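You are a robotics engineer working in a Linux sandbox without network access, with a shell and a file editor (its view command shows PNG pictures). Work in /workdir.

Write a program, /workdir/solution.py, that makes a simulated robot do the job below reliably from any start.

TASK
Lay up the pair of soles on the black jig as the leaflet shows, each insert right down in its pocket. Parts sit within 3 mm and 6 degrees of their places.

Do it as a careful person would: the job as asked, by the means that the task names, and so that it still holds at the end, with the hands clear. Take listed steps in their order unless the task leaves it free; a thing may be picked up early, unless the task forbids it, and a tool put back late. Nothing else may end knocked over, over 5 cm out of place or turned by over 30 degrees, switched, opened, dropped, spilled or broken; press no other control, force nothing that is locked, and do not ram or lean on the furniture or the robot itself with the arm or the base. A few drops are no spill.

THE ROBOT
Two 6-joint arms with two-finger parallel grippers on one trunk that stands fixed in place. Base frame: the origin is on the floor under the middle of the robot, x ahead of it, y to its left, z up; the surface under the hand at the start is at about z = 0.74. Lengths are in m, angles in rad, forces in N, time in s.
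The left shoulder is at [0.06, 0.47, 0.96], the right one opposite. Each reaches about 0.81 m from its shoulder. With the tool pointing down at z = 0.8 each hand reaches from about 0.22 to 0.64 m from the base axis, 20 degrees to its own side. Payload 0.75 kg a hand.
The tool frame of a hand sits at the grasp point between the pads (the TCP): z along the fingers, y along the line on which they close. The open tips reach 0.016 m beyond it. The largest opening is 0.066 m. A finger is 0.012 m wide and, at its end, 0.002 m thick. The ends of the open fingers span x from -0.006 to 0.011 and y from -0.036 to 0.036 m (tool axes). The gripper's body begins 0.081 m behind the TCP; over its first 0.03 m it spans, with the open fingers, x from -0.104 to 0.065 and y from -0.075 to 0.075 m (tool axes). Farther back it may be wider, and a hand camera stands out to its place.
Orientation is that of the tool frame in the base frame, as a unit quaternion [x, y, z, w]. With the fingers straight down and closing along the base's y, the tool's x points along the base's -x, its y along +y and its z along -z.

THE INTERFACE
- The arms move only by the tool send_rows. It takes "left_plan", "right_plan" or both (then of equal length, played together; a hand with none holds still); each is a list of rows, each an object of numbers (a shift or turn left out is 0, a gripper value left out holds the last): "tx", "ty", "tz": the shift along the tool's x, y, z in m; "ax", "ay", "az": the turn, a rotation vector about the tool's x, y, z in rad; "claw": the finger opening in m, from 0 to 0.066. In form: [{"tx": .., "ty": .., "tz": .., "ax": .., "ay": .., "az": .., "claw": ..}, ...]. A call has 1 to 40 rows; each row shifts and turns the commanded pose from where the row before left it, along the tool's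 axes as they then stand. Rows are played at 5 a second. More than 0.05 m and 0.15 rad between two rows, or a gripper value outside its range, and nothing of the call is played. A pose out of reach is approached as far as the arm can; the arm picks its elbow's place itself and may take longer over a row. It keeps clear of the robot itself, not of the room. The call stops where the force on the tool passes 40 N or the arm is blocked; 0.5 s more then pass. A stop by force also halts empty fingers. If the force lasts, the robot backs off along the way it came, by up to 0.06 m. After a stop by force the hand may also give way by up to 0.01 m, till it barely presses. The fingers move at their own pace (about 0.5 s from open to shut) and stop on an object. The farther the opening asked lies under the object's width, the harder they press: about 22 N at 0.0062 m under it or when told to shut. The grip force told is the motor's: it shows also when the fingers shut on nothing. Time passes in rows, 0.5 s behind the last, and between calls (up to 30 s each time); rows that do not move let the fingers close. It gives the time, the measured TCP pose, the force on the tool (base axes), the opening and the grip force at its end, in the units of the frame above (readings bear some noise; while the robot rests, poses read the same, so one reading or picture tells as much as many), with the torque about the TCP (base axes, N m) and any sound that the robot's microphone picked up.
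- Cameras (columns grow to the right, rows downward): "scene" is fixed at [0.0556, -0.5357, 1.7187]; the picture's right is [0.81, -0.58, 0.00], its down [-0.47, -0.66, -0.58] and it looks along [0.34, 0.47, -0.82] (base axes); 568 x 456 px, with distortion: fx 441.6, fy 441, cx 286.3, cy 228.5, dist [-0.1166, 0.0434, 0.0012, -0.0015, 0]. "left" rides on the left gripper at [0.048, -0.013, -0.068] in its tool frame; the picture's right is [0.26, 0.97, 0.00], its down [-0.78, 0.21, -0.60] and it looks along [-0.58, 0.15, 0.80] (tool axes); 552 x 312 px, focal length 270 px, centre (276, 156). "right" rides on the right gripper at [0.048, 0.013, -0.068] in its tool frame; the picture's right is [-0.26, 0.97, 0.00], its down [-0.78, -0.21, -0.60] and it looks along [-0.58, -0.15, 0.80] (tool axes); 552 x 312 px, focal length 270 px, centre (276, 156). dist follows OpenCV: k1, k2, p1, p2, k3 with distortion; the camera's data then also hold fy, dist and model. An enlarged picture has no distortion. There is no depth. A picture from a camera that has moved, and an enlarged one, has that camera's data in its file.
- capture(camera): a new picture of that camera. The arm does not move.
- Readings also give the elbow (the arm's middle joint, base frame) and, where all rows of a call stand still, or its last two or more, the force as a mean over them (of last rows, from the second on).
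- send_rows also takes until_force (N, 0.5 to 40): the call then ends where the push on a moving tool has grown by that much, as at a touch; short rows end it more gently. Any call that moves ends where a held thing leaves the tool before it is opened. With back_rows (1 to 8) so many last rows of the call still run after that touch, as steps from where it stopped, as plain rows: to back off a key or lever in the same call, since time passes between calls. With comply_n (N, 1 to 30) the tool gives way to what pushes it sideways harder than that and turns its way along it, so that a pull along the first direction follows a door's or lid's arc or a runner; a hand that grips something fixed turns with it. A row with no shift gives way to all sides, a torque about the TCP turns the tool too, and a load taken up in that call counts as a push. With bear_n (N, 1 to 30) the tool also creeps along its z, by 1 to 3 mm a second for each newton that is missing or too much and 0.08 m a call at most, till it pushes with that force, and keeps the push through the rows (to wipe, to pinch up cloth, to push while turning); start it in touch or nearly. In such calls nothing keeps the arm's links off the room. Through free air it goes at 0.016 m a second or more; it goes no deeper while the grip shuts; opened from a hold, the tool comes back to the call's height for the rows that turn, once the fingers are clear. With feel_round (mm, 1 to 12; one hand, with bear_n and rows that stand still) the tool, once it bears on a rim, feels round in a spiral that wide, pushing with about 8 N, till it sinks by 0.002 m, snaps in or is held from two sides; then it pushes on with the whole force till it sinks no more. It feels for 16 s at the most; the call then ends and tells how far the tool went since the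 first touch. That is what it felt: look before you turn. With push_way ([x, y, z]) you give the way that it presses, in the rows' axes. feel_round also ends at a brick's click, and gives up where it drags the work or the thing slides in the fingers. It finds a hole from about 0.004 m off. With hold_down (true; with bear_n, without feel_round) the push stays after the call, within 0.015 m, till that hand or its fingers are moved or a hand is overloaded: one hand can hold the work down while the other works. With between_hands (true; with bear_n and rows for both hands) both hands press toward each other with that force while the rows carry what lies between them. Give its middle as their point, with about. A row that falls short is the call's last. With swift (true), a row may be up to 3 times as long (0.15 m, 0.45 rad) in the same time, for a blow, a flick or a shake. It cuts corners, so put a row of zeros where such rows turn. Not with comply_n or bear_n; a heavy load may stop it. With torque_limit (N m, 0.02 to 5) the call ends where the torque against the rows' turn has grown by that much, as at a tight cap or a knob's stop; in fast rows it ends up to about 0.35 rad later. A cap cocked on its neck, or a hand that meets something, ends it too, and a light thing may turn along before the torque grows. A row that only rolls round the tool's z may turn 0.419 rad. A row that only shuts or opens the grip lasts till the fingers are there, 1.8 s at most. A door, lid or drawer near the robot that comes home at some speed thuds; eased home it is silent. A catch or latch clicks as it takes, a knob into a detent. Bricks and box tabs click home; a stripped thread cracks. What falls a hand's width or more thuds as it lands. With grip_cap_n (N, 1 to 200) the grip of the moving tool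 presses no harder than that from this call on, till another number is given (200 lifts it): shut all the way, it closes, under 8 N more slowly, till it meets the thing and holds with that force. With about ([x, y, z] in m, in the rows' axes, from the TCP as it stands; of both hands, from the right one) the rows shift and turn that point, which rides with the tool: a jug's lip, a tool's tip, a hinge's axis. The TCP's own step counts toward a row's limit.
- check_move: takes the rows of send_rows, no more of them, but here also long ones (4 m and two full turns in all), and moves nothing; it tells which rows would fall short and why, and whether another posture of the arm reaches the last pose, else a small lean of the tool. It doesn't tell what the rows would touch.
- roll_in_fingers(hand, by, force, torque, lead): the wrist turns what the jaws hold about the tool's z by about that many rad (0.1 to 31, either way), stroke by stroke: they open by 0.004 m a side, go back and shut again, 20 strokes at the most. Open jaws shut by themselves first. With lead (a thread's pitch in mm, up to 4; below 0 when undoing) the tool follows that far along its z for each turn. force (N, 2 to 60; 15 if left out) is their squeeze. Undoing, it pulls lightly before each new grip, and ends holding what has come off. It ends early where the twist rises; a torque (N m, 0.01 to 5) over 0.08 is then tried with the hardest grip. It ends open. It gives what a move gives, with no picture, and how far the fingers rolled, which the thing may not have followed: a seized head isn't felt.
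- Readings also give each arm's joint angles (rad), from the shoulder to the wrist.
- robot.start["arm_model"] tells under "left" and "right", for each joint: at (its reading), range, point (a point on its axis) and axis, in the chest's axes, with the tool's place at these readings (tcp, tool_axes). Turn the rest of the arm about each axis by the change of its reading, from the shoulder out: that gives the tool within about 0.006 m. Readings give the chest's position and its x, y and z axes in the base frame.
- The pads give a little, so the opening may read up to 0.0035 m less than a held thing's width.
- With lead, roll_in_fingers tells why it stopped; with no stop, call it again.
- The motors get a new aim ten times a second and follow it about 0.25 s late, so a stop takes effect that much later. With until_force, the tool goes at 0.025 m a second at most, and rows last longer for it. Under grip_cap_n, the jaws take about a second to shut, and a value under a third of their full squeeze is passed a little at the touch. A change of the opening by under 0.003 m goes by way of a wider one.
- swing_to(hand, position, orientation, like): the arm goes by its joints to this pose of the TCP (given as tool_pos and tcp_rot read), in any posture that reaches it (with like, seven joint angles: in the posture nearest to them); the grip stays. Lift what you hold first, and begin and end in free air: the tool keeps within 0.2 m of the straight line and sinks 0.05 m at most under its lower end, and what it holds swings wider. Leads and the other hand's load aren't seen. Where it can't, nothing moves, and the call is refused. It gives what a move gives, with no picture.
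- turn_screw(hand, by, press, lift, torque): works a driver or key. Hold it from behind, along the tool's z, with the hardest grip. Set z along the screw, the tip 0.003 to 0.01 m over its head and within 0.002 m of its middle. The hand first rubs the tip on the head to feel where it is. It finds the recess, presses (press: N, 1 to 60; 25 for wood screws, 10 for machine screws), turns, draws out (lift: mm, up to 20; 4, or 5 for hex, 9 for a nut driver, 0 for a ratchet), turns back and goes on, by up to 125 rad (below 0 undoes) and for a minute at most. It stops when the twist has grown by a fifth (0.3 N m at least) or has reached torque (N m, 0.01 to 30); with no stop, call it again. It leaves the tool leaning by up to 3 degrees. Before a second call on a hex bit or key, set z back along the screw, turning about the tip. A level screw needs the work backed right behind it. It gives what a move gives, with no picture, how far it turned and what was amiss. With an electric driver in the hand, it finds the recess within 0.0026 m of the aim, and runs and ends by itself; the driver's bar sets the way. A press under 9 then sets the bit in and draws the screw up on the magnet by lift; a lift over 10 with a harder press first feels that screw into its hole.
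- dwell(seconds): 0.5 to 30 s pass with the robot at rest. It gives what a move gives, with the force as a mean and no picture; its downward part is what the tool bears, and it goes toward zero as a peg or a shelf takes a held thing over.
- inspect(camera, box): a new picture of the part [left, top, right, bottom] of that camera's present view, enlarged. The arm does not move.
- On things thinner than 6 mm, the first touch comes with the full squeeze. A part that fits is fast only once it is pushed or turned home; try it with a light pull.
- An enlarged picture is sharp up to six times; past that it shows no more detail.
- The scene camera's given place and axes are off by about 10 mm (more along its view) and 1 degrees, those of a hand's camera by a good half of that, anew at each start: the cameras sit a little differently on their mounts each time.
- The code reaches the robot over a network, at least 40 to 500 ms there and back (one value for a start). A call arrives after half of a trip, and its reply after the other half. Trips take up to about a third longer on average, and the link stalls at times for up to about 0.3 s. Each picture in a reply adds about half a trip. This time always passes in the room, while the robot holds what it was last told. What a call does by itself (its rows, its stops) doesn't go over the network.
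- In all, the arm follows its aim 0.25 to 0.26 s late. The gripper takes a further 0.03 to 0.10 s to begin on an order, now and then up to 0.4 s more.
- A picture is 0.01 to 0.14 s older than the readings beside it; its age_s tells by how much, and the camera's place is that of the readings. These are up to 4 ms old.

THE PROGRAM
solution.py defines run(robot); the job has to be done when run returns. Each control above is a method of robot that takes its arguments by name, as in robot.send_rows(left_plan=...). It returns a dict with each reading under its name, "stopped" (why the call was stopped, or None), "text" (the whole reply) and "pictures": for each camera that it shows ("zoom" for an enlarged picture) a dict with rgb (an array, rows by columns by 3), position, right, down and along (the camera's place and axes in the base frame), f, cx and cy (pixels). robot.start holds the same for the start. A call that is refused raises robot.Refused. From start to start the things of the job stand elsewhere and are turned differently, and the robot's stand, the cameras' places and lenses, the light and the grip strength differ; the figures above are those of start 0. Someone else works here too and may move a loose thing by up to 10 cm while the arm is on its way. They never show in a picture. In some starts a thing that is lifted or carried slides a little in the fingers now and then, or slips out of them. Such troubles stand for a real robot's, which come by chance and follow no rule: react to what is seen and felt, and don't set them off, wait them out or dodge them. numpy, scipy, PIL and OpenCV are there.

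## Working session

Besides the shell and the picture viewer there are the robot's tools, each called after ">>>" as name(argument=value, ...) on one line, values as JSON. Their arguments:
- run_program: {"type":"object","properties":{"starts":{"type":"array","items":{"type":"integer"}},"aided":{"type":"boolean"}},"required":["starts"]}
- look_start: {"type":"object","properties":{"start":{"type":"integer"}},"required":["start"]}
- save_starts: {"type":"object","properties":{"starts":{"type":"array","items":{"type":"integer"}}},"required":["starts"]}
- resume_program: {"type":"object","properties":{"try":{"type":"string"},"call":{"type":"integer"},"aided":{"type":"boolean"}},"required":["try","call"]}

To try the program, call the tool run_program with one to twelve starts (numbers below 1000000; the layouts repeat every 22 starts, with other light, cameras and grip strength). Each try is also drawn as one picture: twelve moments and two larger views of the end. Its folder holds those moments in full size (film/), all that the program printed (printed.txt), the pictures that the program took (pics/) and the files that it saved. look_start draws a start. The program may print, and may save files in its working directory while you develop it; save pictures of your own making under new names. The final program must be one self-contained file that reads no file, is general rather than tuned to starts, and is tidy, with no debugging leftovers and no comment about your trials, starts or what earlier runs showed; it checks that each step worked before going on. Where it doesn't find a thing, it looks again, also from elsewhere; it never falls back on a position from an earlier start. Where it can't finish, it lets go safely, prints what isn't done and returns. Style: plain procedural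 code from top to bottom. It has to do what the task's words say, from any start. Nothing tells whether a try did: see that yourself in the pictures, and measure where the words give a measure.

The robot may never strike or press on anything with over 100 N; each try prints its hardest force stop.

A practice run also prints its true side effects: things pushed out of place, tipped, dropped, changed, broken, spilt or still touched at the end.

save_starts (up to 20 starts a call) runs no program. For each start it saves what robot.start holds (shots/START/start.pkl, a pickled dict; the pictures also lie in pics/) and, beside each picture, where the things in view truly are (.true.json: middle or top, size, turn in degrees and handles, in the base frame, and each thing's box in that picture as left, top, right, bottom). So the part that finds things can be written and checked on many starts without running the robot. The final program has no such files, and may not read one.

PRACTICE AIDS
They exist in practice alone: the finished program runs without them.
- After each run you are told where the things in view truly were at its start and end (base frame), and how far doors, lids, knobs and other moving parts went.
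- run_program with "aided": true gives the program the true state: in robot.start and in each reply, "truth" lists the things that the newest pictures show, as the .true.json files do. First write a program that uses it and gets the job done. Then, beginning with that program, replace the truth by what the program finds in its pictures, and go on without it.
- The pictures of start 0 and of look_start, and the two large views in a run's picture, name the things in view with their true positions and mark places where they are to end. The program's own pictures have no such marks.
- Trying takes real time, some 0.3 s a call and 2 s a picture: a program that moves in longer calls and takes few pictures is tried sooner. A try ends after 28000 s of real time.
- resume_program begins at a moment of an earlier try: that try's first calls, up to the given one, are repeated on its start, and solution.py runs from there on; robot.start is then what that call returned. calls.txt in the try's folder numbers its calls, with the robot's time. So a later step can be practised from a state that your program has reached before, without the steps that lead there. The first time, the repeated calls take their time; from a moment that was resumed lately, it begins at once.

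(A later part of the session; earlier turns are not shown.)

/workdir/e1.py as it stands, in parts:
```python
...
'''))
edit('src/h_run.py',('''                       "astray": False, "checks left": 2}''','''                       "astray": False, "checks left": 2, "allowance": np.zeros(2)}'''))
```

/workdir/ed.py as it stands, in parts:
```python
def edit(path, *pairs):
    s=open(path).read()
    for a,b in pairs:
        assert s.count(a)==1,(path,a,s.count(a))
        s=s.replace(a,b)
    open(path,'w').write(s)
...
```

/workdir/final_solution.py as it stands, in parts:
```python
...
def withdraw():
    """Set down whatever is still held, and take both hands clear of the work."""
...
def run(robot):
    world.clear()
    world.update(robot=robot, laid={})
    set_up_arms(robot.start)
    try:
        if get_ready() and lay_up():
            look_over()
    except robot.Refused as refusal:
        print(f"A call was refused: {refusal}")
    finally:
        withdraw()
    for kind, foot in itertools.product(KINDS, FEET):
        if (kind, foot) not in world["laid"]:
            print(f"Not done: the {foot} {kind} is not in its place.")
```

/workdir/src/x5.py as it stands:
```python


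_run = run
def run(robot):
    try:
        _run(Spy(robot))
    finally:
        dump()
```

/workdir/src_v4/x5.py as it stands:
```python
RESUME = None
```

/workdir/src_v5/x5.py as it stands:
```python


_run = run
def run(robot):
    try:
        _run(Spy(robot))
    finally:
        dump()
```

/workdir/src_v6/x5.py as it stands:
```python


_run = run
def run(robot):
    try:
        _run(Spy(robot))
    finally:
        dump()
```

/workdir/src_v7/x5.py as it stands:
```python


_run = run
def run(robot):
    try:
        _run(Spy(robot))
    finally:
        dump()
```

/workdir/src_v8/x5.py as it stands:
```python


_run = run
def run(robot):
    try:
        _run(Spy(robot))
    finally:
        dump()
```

>>> resume_program(try="032_start47", call=516, aided=true)

```text
start 47: the program ran to its end; ended at 1291 s after 41 calls; force stops 0; side effects: none; picture: runs/034_start47/film.png
truly, at the start (base frame, m): left-foot outsole middle [0.552, 0.177, 0.749], turned 2.0 degrees; left-foot midsole middle [0.512, -0.269, 0.752], turned 167.0 degrees; heel cushion middle [0.338, 0.151, 0.746], turned 73.0 degrees; arch shank middle [0.547, -0.057, 0.755], turned 154.0 degrees; forefoot pad middle [0.351, -0.287, 0.744], turned -16.0 degrees; right-foot outsole middle [0.481, 0.395, 0.749], turned 176.0 degrees; right-foot midsole middle [0.637, -0.4, 0.752], turned -177.0 degrees; heel cushion middle [0.421, 0.301, 0.746], turned -29.0 degrees; arch shank middle [0.344, -0.252, 0.749], turned -39.0 degrees; forefoot pad middle [0.364, -0.371, 0.744], turned 172.0 degrees; shank rest middle [0.348, -0.11, 0.745], turned -90.0 degrees; shank rest middle [0.348, 0.01, 0.745], turned -90.0 degrees
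truly, at the end (base frame, m): left-foot outsole middle [0.537, 0.01, 0.766], turned -2.0 degrees; left-foot midsole middle [0.536, 0.01, 0.773], turned -2.0 degrees; heel cushion middle [0.338, 0.151, 0.746], turned 73.0 degrees; arch shank middle [0.606, -0.228, 0.743], turned 152.0 degrees; forefoot pad middle [0.351, -0.287, 0.744], turned -17.0 degrees; right-foot outsole middle [0.53, -0.112, 0.761], turned 0.0 degrees; right-foot midsole middle [0.531, -0.111, 0.768], turned 0.0 degrees; heel cushion middle [0.457, 0.014, 0.774], turned -142.0 degrees; arch shank middle [0.513, -0.119, 0.773], turned 179.0 degrees; forefoot pad middle [0.364, -0.371, 0.744], turned 172.0 degrees; shank rest middle [0.348, -0.11, 0.745], turned -90.0 degrees; shank rest middle [0.348, 0.01, 0.745], turned -90.0 degrees; leaflet middle [0.807, -0.02, 0.873], turned -97.0 degrees
```

```bash
cd /workdir; sed 's/np.float[0-9]*//g' runs/034_start47/notes.txt | cut -c1-220
```

```text
1119.9 width 0.0049 {'centre': [0.509, -0.161, 0.841], 'yaw': -180.0, 'tilt': 91, 'foot_top_z': [0.831, 0.852]}
1119.9   DROPPED 0.0049
1226.7 likeliest shank [0.79, 0.5, 0.3, 0.16] [array([ 0.5102, -0.21  ,  0.74  ])]
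1226.7 found True {'centre': [0.506, -0.199, 0.743], 'yaw': -157.0, 'tilt': 0, 'foot_top_z': [0.74, 0.746]}
1226.7 plan shank right cost 0.8 take 0.0 hold 0 0.00 lean 0.15 True [ 0.5173 -0.1289  0.7694] 3.12
1235.7   look shank 1 [((1.0), (0.5), True)]
1239.2   look shank 2 [((0.87), (1.4), True), ((0.83), (1.38), True)]
1239.2     seen [-0.0864  0.2979 -1.5983  0.0401 -9.7146 -2.009 ] z 0.7384
1248.4   down [0.5838 0.2813 0.2863]
1249.9   gripped [ 0.5087  0.8948 -0.103 ] width 15.0 of 16.0
1255.3   held fit 0.96 seen 0.54 [ 0.9065 -0.3126  0.0865 -0.001  17.4168  1.3221]
1258.7   held fit 1.00 seen 0.50 [ 0.0031 -0.4536  0.1123  0.0001 -8.1448  4.6285]
1258.7   seat fit 0.90 seen 1.06 [ 0.1566 -1.5915 -0.0002 -0.      0.     -6.1562]
1264.8   over [ 0.5134 -0.0048  8.7941  1.4056 -1.5992  1.5742]
1266.5   in [ 0.1024 -0.6461  4.2731 -0.7429  0.2491  2.0693] depth 3.8
1282.9   pressed [1.5745 1.0383 0.1955] [6.7, 1.6, 9.3]
1290.2   seat fit 0.99 seen 0.67 [ 0.2122  0.5142 -0.0005 -0.     -0.      0.784 ]
1290.2   seat fit 0.99 seen 0.81 [ 0.1841 -0.1931 -0.0006  0.     -0.     -2.4104]
1290.2   CHECK shank right near True out 0.2 at [-4.6413  7.9998] mean 0.0 proud 0.2 {'centre': [0.513, -0.119, 0.773], 'yaw': 179.0, 'tilt': 0, 'foot_top_z': [0.77, 0.776]}
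1290.2 laid True {'centre': [0.513, -0.119, 0.773], 'yaw': 179.0, 'tilt': 0, 'foot_top_z': [0.77, 0.776]}
```

```bash
cd /workdir && python - <<'E'
from ed import *
edit('src/h_run.py',('''    except robot.Refused as refusal:
        print(f"A call was refused: {refusal}")
    finally:
        withdraw()
''','''    except (robot.Refused, ValueError, IndexError) as error:
        print(f"Stopped early: {error}")
    withdraw()
'''))
E
cat final.py; python final.py && cp final_solution.py solution.py && python -m pyflakes solution.py; grep -nE "truth|note\(|\"tag\"|pickle|open\(|checkpoint|reply\"" solution.py; python -c "
import numpy as np; print(issubclass(np.linalg.LinAlgError, ValueError))"; rm -rf src_v9; cp -r src src_v9; sed -n '/^def take/,/^def weigh_grip/p' solution.py
```

```text
import re,glob
src=''.join(open(f).read() for f in sorted(glob.glob('/workdir/src/[a-h]_*.py')) if 'dev_' not in f)
lines=[l for l in src.split('\n') if not re.match(r'\s*(note\(|checkpoint\(|world\["tag"\] =)',l)]
out='\n'.join(lines).rstrip()+'\n'
open('/workdir/final_solution.py','w').write(out)
compile(out,'final','exec');print(len(lines),'lines')
for i,l in enumerate(out.split('\n'),1):
    if len(l)>100: print(i,len(l),l)
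1853 lines
True
def take(part, grip, place):
    """Look at a part, grip it and lift it. Tells whether the hand holds it."""
    name, hand, arm = part["name"], grip["hand"], arms[grip["hand"]]
    use(hand)
    part["failed"].append((grip, place))
    if not travel(hand, aside(hand, place @ grip["tool"], 0.04, 0.085), OPEN):
        return False
    pictures = [photo(hand)]
    seen = look_at(name, place, pictures)
    if seen is not None:
        entry = SHAPES[name]["height"].mean() - TIP_HEIGHT[kind_of(name)] + 1 * MM
        poise(hand, raised(pose((*(seen - place)[:2, 3], 0)) @ place @ grip["tool"], entry))
        pictures.append(photo(hand))
        seen = look_at(name, seen, pictures)
    if seen is None or any(gap(twin["pose"], seen) < 6 * MM for twin in twins_of(part)):
        part["ghosts"].append(place)
        lose(part, place[:3, 3])
        return False
    part["pose"] = seen = flat(seen, seen[2, 3]) if tilt_of(seen) < 0.06 else seen
    moved = between(place, seen)
    if (length(moved[:3]) > 0.012 or length(moved[3:]) > 0.15
            or propped(part, seen) > propped(part, place)):
        part["failed"].pop()
        return False

    tool, heights = seen @ grip["tool"], relief(part)
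    if grip_costs(grip, seen, heights) > HEMMED_IN:
        return False
    tips = apply(tool, finger_corners(grip["opening"])[:, 0]).reshape(-1, 3)
    tool = raised(tool, np.clip(np.max(heights[cells(tips)] - tips[:, 2]), 0, entry - 2 * MM))
    send(hand, [{"claw": float(grip["opening"])}])
    if not straddle(hand, tool, entry):
        return False
    send(hand, [{"claw": 0.0}, {"tx": 0.0}])
    arm["load"] = {"name": name, "width": grip["width"],
                   "grip": inverse(seen @ grip["swing"]) @ tool_pose(hand)}
    if holds(hand):
        rise(hand, 0.03)
    if not holds(hand) and not on_edge(hand):
        let_go(hand)
        return False
    part["failed"] = []
    return not dropped(part, hand)
def weigh_grip(hand):
python3.13: No module named pyflakes
```

>>> run_program(starts=[11,12,13,14,15,16])

```text
start 11: the program ran to its end; ended at 886 s after 382 calls; force stops 0; side effects: none; picture: runs/035_start11/film.png
truly, at the start (base frame, m): left-foot outsole middle [0.596, 0.137, 0.749], turned -163.0 degrees; left-foot midsole middle [0.553, -0.288, 0.752], turned -177.0 degrees; heel cushion middle [0.408, 0.141, 0.746], turned -82.0 degrees; arch shank middle [0.329, -0.205, 0.743], turned -84.0 degrees; forefoot pad middle [0.352, -0.207, 0.748], turned -44.0 degrees; right-foot outsole middle [0.54, 0.342, 0.749], turned -27.0 degrees; right-foot midsole middle [0.59, -0.436, 0.752], turned -173.0 degrees; heel cushion middle [0.386, 0.303, 0.746], turned 80.0 degrees; arch shank middle [0.456, -0.103, 0.755], turned -100.0 degrees; forefoot pad middle [0.366, -0.384, 0.744], turned 86.0 degrees; shank rest middle [0.348, 0.01, 0.745], turned -90.0 degrees; shank rest middle [0.348, -0.11, 0.745], turned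 -90.0 degrees
truly, at the end (base frame, m): left-foot outsole middle [0.596, 0.137, 0.749], turned -163.0 degrees; left-foot midsole middle [0.553, -0.288, 0.752], turned -177.0 degrees; heel cushion middle [0.408, 0.141, 0.746], turned -82.0 degrees; arch shank middle [0.329, -0.205, 0.743], turned -84.0 degrees; forefoot pad middle [0.352, -0.207, 0.748], turned -44.0 degrees; right-foot outsole middle [0.531, -0.111, 0.761], turned 0.0 degrees; right-foot midsole middle [0.59, -0.436, 0.752], turned -173.0 degrees; heel cushion middle [0.386, 0.303, 0.746], turned 80.0 degrees; arch shank middle [0.485, -0.216, 0.743], turned -15.0 degrees; forefoot pad middle [0.366, -0.384, 0.744], turned 86.0 degrees; shank rest middle [0.348, -0.11, 0.745], turned -90.0 degrees; shank rest middle [0.348, 0.01, 0.745], turned -90.0 degrees
Not done: the left outsole is not in its place.
Not done: the right midsole is not in its place.
Not done: the left midsole is not in its place.
Not done: the right cushion is not in its place.
Not done: the left cushion is not in its place.
Not done: the right shank is not in its place.
Not done: the left shank is not in its place.
Not done: the right pad is not in its place.
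Not done: the left pad is not in its place.

start 12: the program ran to its end; ended at 1347 s after 760 calls; force stops 0; side effects: none; picture: runs/035_start12/film.png
truly, at the start (base frame, m): left-foot outsole middle [0.433, 0.108, 0.749], turned 4.0 degrees; left-foot midsole middle [0.547, -0.286, 0.752], turned 179.0 degrees; heel cushion middle [0.275, 0.072, 0.746], turned 143.0 degrees; arch shank middle [0.455, -0.197, 0.755], turned -169.0 degrees; forefoot pad middle [0.305, -0.286, 0.744], turned 70.0 degrees; right-foot outsole middle [0.586, 0.299, 0.749], turned 105.0 degrees; right-foot midsole middle [0.561, -0.426, 0.752], turned -19.0 degrees; heel cushion middle [0.417, 0.253, 0.746], turned -164.0 degrees; arch shank middle [0.448, -0.032, 0.755], turned -60.0 degrees; forefoot pad middle [0.324, -0.47, 0.744], turned -106.0 degrees; shank rest middle [0.298, -0.04, 0.745], turned -90.0 degrees; shank rest middle [0.298, -0.16, 0.745], turned -90.0 degrees
truly, at the end (base frame, m): left-foot outsole middle [0.481, -0.039, 0.761], turned 0.0 degrees; left-foot midsole middle [0.481, -0.039, 0.768], turned 0.0 degrees; heel cushion middle [0.402, -0.161, 0.773], turned 41.0 degrees; arch shank middle [0.464, -0.167, 0.773], turned 0.0 degrees; forefoot pad middle [0.531, -0.04, 0.768], turned 180.0 degrees; right-foot outsole middle [0.482, -0.16, 0.761], turned 0.0 degrees; right-foot midsole middle [0.482, -0.16, 0.768], turned 0.0 degrees; arch shank middle [0.463, -0.032, 0.773], turned 179.0 degrees; forefoot pad middle [0.532, -0.161, 0.768], turned 0.0 degrees; shank rest middle [0.298, -0.16, 0.745], turned -90.0 degrees; shank rest middle [0.298, -0.04, 0.745], turned -90.0 degrees

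start 13: the program ran to its end; ended at 1358 s after 581 calls; force stops 0; side effects: none; picture: runs/035_start13/film.png
truly, at the start (base frame, m): left-foot outsole middle [0.56, 0.191, 0.749], turned 1.0 degrees; left-foot midsole middle [0.606, -0.271, 0.752], turned 163.0 degrees; heel cushion middle [0.346, 0.186, 0.746], turned -8.0 degrees; arch shank middle [0.435, 0.087, 0.743], turned 178.0 degrees; forefoot pad middle [0.358, -0.4, 0.744], turned 93.0 degrees; right-foot outsole middle [0.585, 0.353, 0.749], turned 147.0 degrees; right-foot midsole middle [0.587, -0.462, 0.752], turned -143.0 degrees; heel cushion middle [0.387, 0.365, 0.746], turned 80.0 degrees; arch shank middle [0.358, -0.379, 0.751], turned -46.0 degrees; forefoot pad middle [0.416, -0.237, 0.744], turned -57.0 degrees; shank rest middle [0.348, 0.01, 0.745], turned -90.0 degrees; shank rest middle [0.348, -0.11, 0.745], turned -90.0 degrees
truly, at the end (base frame, m): left-foot outsole middle [0.532, 0.011, 0.761], turned -1.0 degrees; left-foot midsole middle [0.532, 0.011, 0.768], turned 0.0 degrees; heel cushion middle [0.451, -0.112, 0.773], turned -103.0 degrees; arch shank middle [0.435, 0.087, 0.743], turned 178.0 degrees; forefoot pad middle [0.355, -0.402, 0.744], turned 94.0 degrees; right-foot outsole middle [0.53, -0.11, 0.761], turned 1.0 degrees; right-foot midsole middle [0.531, -0.11, 0.768], turned 0.0 degrees; heel cushion middle [0.452, 0.014, 0.773], turned 45.0 degrees; forefoot pad middle [0.416, -0.237, 0.744], turned -57.0 degrees; shank rest middle [0.348, -0.11, 0.745], turned -90.0 degrees; shank rest middle [0.348, 0.01, 0.745], turned -90.0 degrees
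Not done: the left shank is not in its place.
Not done: the right pad is not in its place.
Not done: the left pad is not in its place.

start 14: the program ran to its end; ended at 1630 s after 713 calls; force stops 0; side effects: none; picture: runs/035_start14/film.png
truly, at the start (base frame, m): left-foot outsole middle [0.539, 0.128, 0.749], turned -177.0 degrees; left-foot midsole middle [0.533, -0.251, 0.752], turned -2.0 degrees; heel cushion middle [0.352, 0.085, 0.746], turned -122.0 degrees; arch shank middle [0.35, -0.234, 0.752], turned -118.0 degrees; forefoot pad middle [0.357, -0.247, 0.744], turned -118.0 degrees; right-foot outsole middle [0.542, 0.326, 0.749], turned 54.0 degrees; right-foot midsole middle [0.514, -0.361, 0.752], turned -8.0 degrees; heel cushion middle [0.338, 0.34, 0.746], turned 146.0 degrees; arch shank middle [0.362, 0.251, 0.743], turned 91.0 degrees; forefoot pad middle [0.351, -0.319, 0.744], turned -66.0 degrees; shank rest middle [0.348, 0.01, 0.745], turned -90.0 degrees; shank rest middle [0.348, -0.11, 0.745], turned -90.0 degrees
truly, at the end (base frame, m): left-foot outsole middle [0.532, 0.01, 0.761], turned 0.0 degrees; left-foot midsole middle [0.532, 0.011, 0.768], turned 0.0 degrees; heel cushion middle [0.451, -0.112, 0.773], turned 136.0 degrees; arch shank middle [0.512, -0.118, 0.773], turned 0.0 degrees; forefoot pad middle [0.581, -0.11, 0.768], turned 0.0 degrees; right-foot outsole middle [0.532, -0.111, 0.761], turned 0.0 degrees; right-foot midsole middle [0.531, -0.11, 0.768], turned 0.0 degrees; heel cushion middle [0.452, 0.013, 0.773], turned 38.0 degrees; arch shank middle [0.514, 0.018, 0.773], turned 0.0 degrees; forefoot pad middle [0.582, 0.01, 0.768], turned 180.0 degrees; shank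 rest middle [0.348, -0.11, 0.745], turned -90.0 degrees; shank rest middle [0.348, 0.01, 0.745], turned -90.0 degrees

start 15: the program ran to its end; ended at 1051 s after 583 calls; force stops 0; side effects: none; picture: runs/035_start15/film.png
truly, at the start (base frame, m): left-foot outsole middle [0.501, 0.151, 0.749], turned -6.0 degrees; left-foot midsole middle [0.546, -0.266, 0.752], turned 176.0 degrees; heel cushion middle [0.444, 0.398, 0.746], turned 24.0 degrees; arch shank middle [0.551, -0.168, 0.755], turned -93.0 degrees; right-foot outsole middle [0.507, 0.276, 0.749], turned -7.0 degrees; right-foot midsole middle [0.593, -0.46, 0.752], turned -140.0 degrees; heel cushion middle [0.34, 0.125, 0.746], turned 123.0 degrees; arch shank middle [0.414, -0.113, 0.755], turned 45.0 degrees; forefoot pad middle [0.375, -0.44, 0.744], turned -149.0 degrees; shank rest middle [0.348, 0.01, 0.745], turned -90.0 degrees; leaflet middle [0.813, -0.089, 0.873], turned -97.0 degrees
truly, at the end (base frame, m): left-foot outsole middle [0.53, 0.01, 0.761], turned 0.0 degrees; left-foot midsole middle [0.53, 0.009, 0.768], turned 0.0 degrees; heel cushion middle [0.451, 0.012, 0.773], turned -134.0 degrees; arch shank middle [0.512, -0.119, 0.773], turned 180.0 degrees; forefoot pad middle [0.58, 0.009, 0.768], turned 0.0 degrees; right-foot outsole middle [0.531, -0.112, 0.761], turned 0.0 degrees; right-foot midsole middle [0.53, -0.112, 0.768], turned 0.0 degrees; heel cushion middle [0.45, -0.114, 0.773], turned 77.0 degrees; arch shank middle [0.512, 0.016, 0.773], turned 0.0 degrees; forefoot pad middle [0.58, -0.112, 0.768], turned 0.0 degrees; shank rest middle [0.348, -0.11, 0.745], turned -90.0 degrees; shank rest middle [0.348, 0.01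, 0.745], turned -90.0 degrees

start 16: the program ran to its end; ended at 1196 s after 610 calls; force stops 0; side effects: none; picture: runs/035_start16/film.png
truly, at the start (base frame, m): left-foot outsole middle [0.561, 0.117, 0.749], turned 23.0 degrees; left-foot midsole middle [0.435, -0.343, 0.752], turned -174.0 degrees; heel cushion middle [0.336, 0.13, 0.746], turned 159.0 degrees; arch shank middle [0.555, -0.136, 0.755], turned 177.0 degrees; forefoot pad middle [0.262, -0.266, 0.744], turned 24.0 degrees; right-foot outsole middle [0.503, 0.285, 0.749], turned 167.0 degrees; right-foot midsole middle [0.6, -0.492, 0.752], turned 23.0 degrees; heel cushion middle [0.303, 0.043, 0.746], turned 142.0 degrees; arch shank middle [0.307, -0.081, 0.753], turned 40.0 degrees; forefoot pad middle [0.373, -0.446, 0.744], turned -160.0 degrees; shank rest middle [0.302, -0.057, 0.745], turned -92.0 degrees; shank rest middle [0.298, -0.16, 0.745], turned -90.0 degrees
truly, at the end (base frame, m): left-foot outsole middle [0.481, -0.039, 0.761], turned 0.0 degrees; left-foot midsole middle [0.482, -0.039, 0.768], turned 0.0 degrees; arch shank middle [0.464, -0.168, 0.773], turned -179.0 degrees; forefoot pad middle [0.532, -0.038, 0.768], turned 180.0 degrees; right-foot outsole middle [0.482, -0.161, 0.761], turned 1.0 degrees; right-foot midsole middle [0.482, -0.161, 0.768], turned 1.0 degrees; heel cushion middle [0.402, -0.162, 0.773], turned 44.0 degrees; arch shank middle [0.464, -0.031, 0.773], turned 180.0 degrees; forefoot pad middle [0.533, -0.16, 0.768], turned 0.0 degrees; shank rest middle [0.298, -0.16, 0.745], turned -90.0 degrees; shank rest middle [0.303, -0.057, 0.745], turned -92.0 degrees
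```

```bash
cd /workdir; ls runs/035_start12/film | tail -3; python - <<'E'
import cv2,glob,numpy as np
ims=[]
for s in (11,12,13,16):
    f=cv2.imread(f'runs/035_start{s}/film.png')
    ims.append(cv2.resize(f[600:,:640],None,fx=1.25,fy=1.25))
cv2.imwrite('tmp/m.png',np.vstack([np.hstack(ims[:2]),np.hstack(ims[2:])]))
ims=[]
for s in (12,16,13):
    ps=sorted(glob.glob(f'runs/035_start{s}/pics/*.png'),key=lambda p:int(p.split('/')[-1].split('_')[0]))
    ims.append(np.hstack([cv2.imread(ps[-4]),cv2.imread(ps[-2]),cv2.imread(ps[-1])]))
cv2.imwrite('tmp/m2.png',np.vstack(ims))
E
```

```text
09_1016s.png
10_1187s.png
11_1347s.png
```

View /workdir/tmp/m.png

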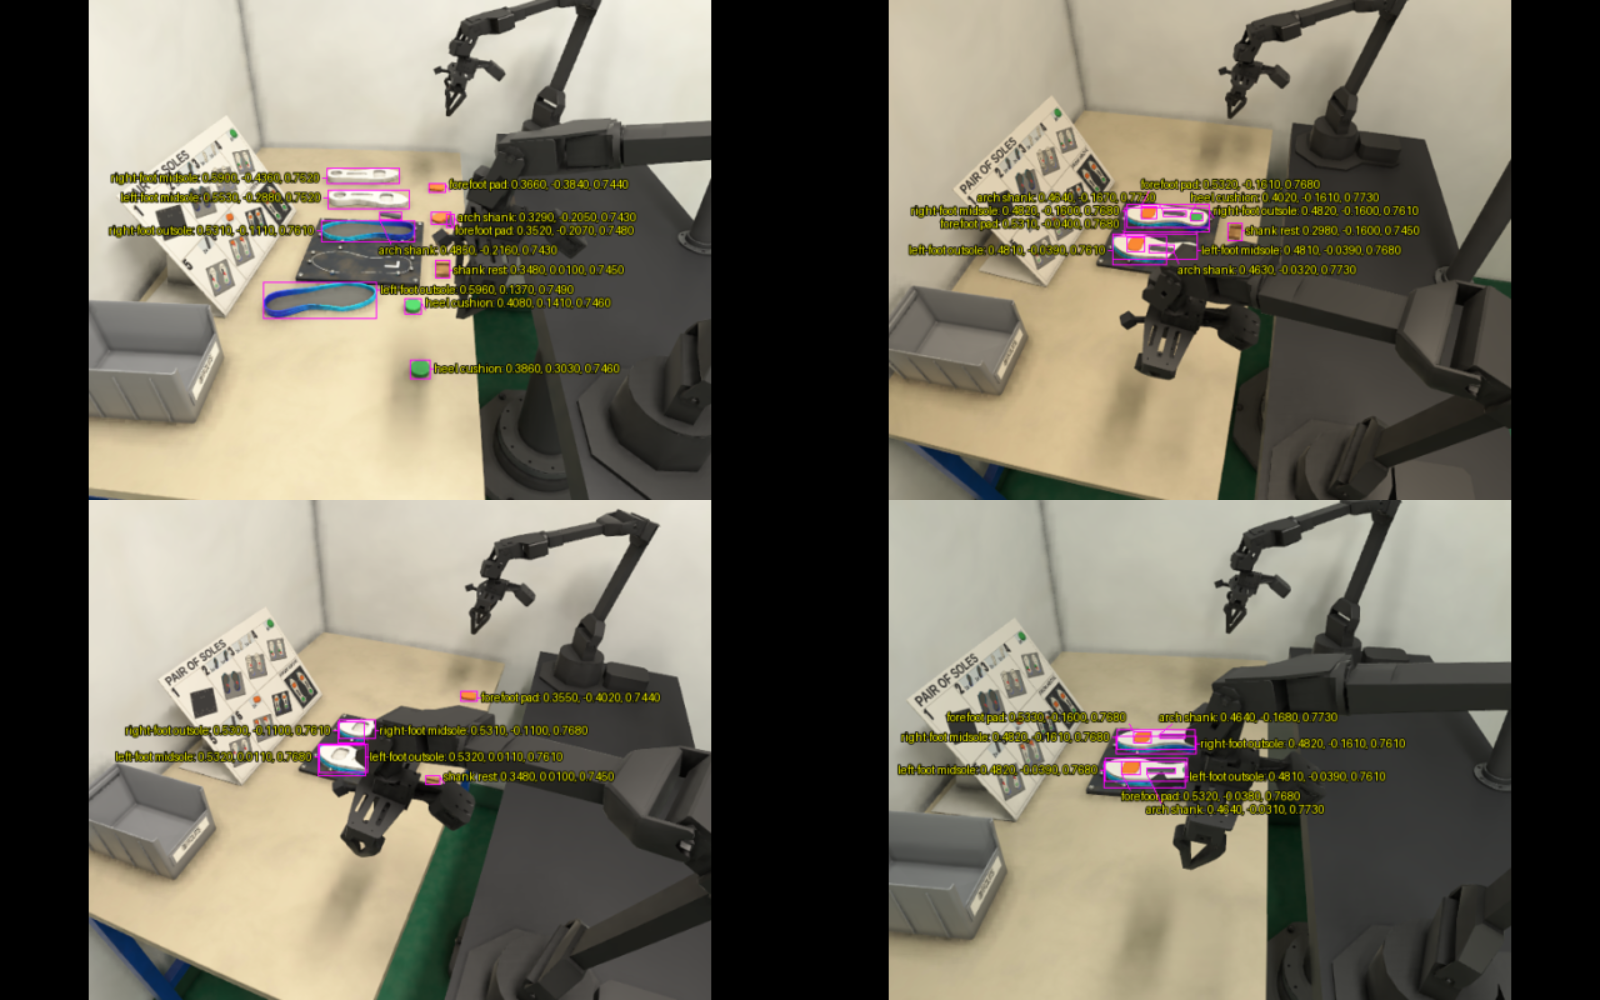

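View /workdir/tmp/m2.png

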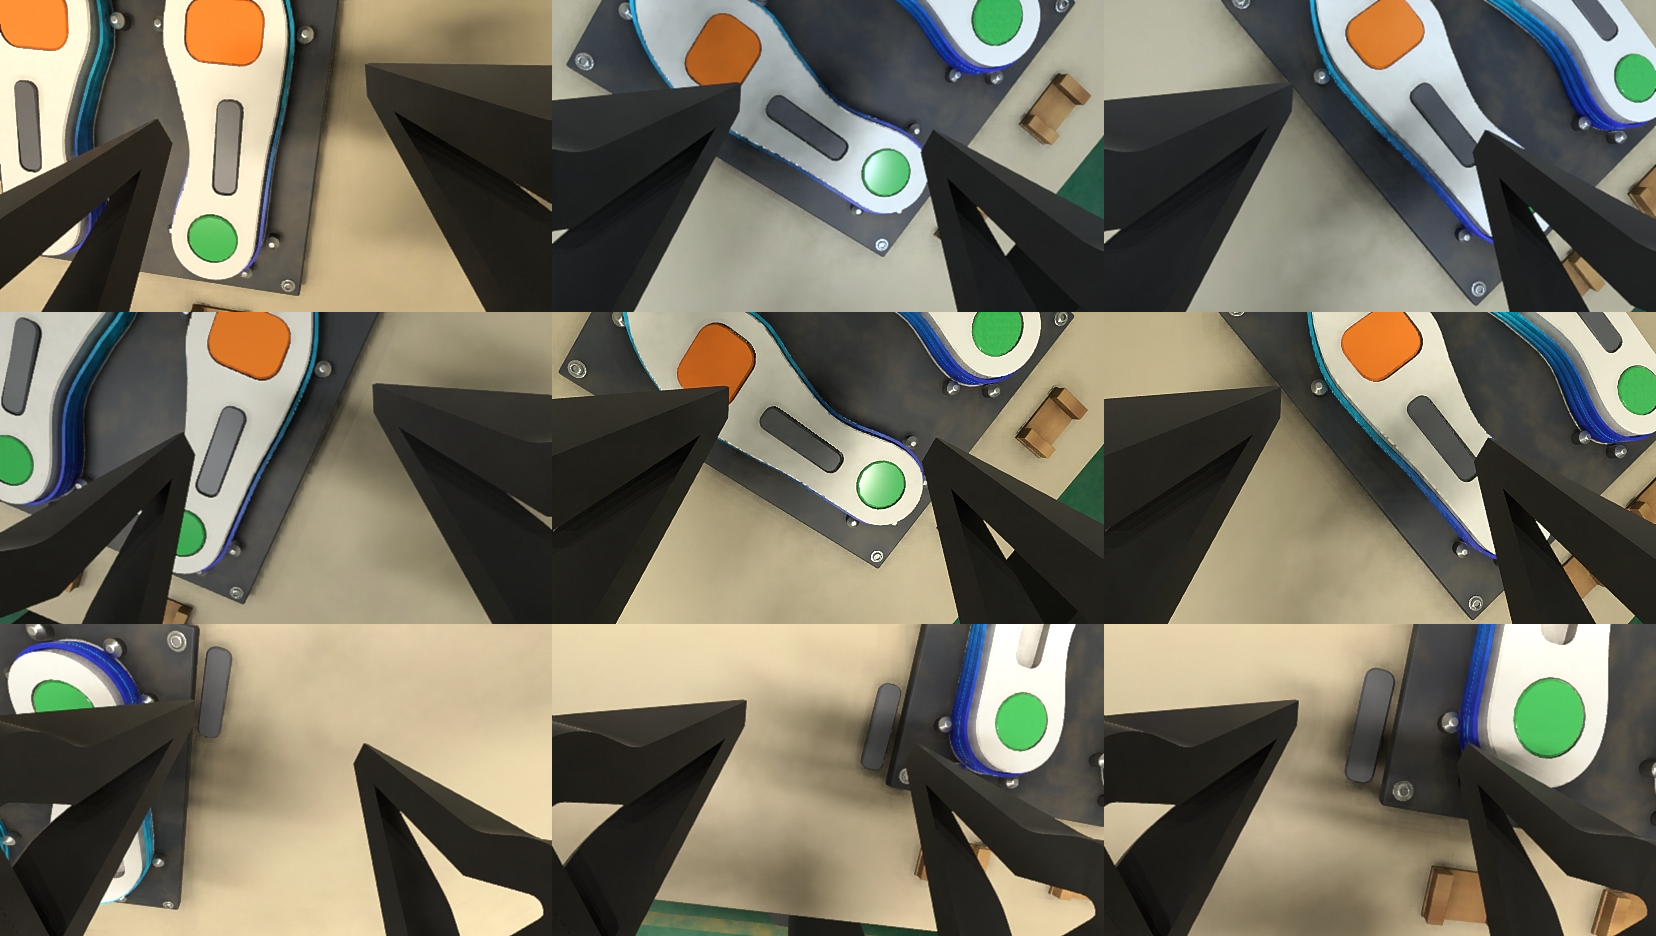

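```bash
cd /workdir && ls && wc -l src/*.py && cat mk.sh && cat x5.py
```

```text
__pycache__
cal2.py
cal4.py
dev
e1.py
e2.py
ed.py
final.py
final_solution.py
jigfit.py
kin.py
mk.sh
mont.py
off.py
old
pics
runs
shape.py
shots
solution.py
src
src_v1
src_v2
src_v3
src_v4
src_v5
src_v6
src_v7
src_v8
src_v9
start0
t.py
t10.py
t11.py
t12.py
t13.py
t14.py
t15.py
t16.py
t17.py
t18.py
t19.py
t2.py
t20.py
t21.py
t22.py
t23.py
t24.py
t25.py
t26.py
t27.py
t28.py
t29.py
t3.py
t30.py
t31.py
t32.py
t33.py
t34.py
t4.py
t40.py
t41.py
t42.py
t43.py
t44.py
t45.py
t46.py
t47.py
t48.py
t49.py
t5.py
t50.py
t51.py
t52.py
t53.py
t54.py
t55.py
t56.py
t57.py
t58.py
t59.py
t6.py
t60.py
t7.py
t8.py
t9.py
tmp
vis0.py
   217 src/a_shapes.py
   149 src/b_arm.py
   177 src/c_vision.py
   123 src/d_calib.py
    41 src/dev_log.py
   264 src/e_world.py
   288 src/f_plan.py
   520 src/g_handle.py
   153 src/h_run.py
    40 src/x1.py
    22 src/x10.py
    39 src/x11.py
    17 src/x12.py
    23 src/x13.py
    26 src/x14.py
    27 src/x15.py
    40 src/x2.py
    59 src/x3.py
    50 src/x4.py
     8 src/x5.py
    58 src/x6.py
    31 src/x7.py
     7 src/x8.py
    21 src/x9.py
  2400 total
#!/bin/bash
cd /workdir/src; cat $(ls [a-c]_*.py) dev_log.py $(ls [d-h]_*.py | grep -v dev_) "$@" > ../solution.py; python -m py_compile ../solution.py && wc -l ../solution.pycat: x5.py: No such file or directory
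```

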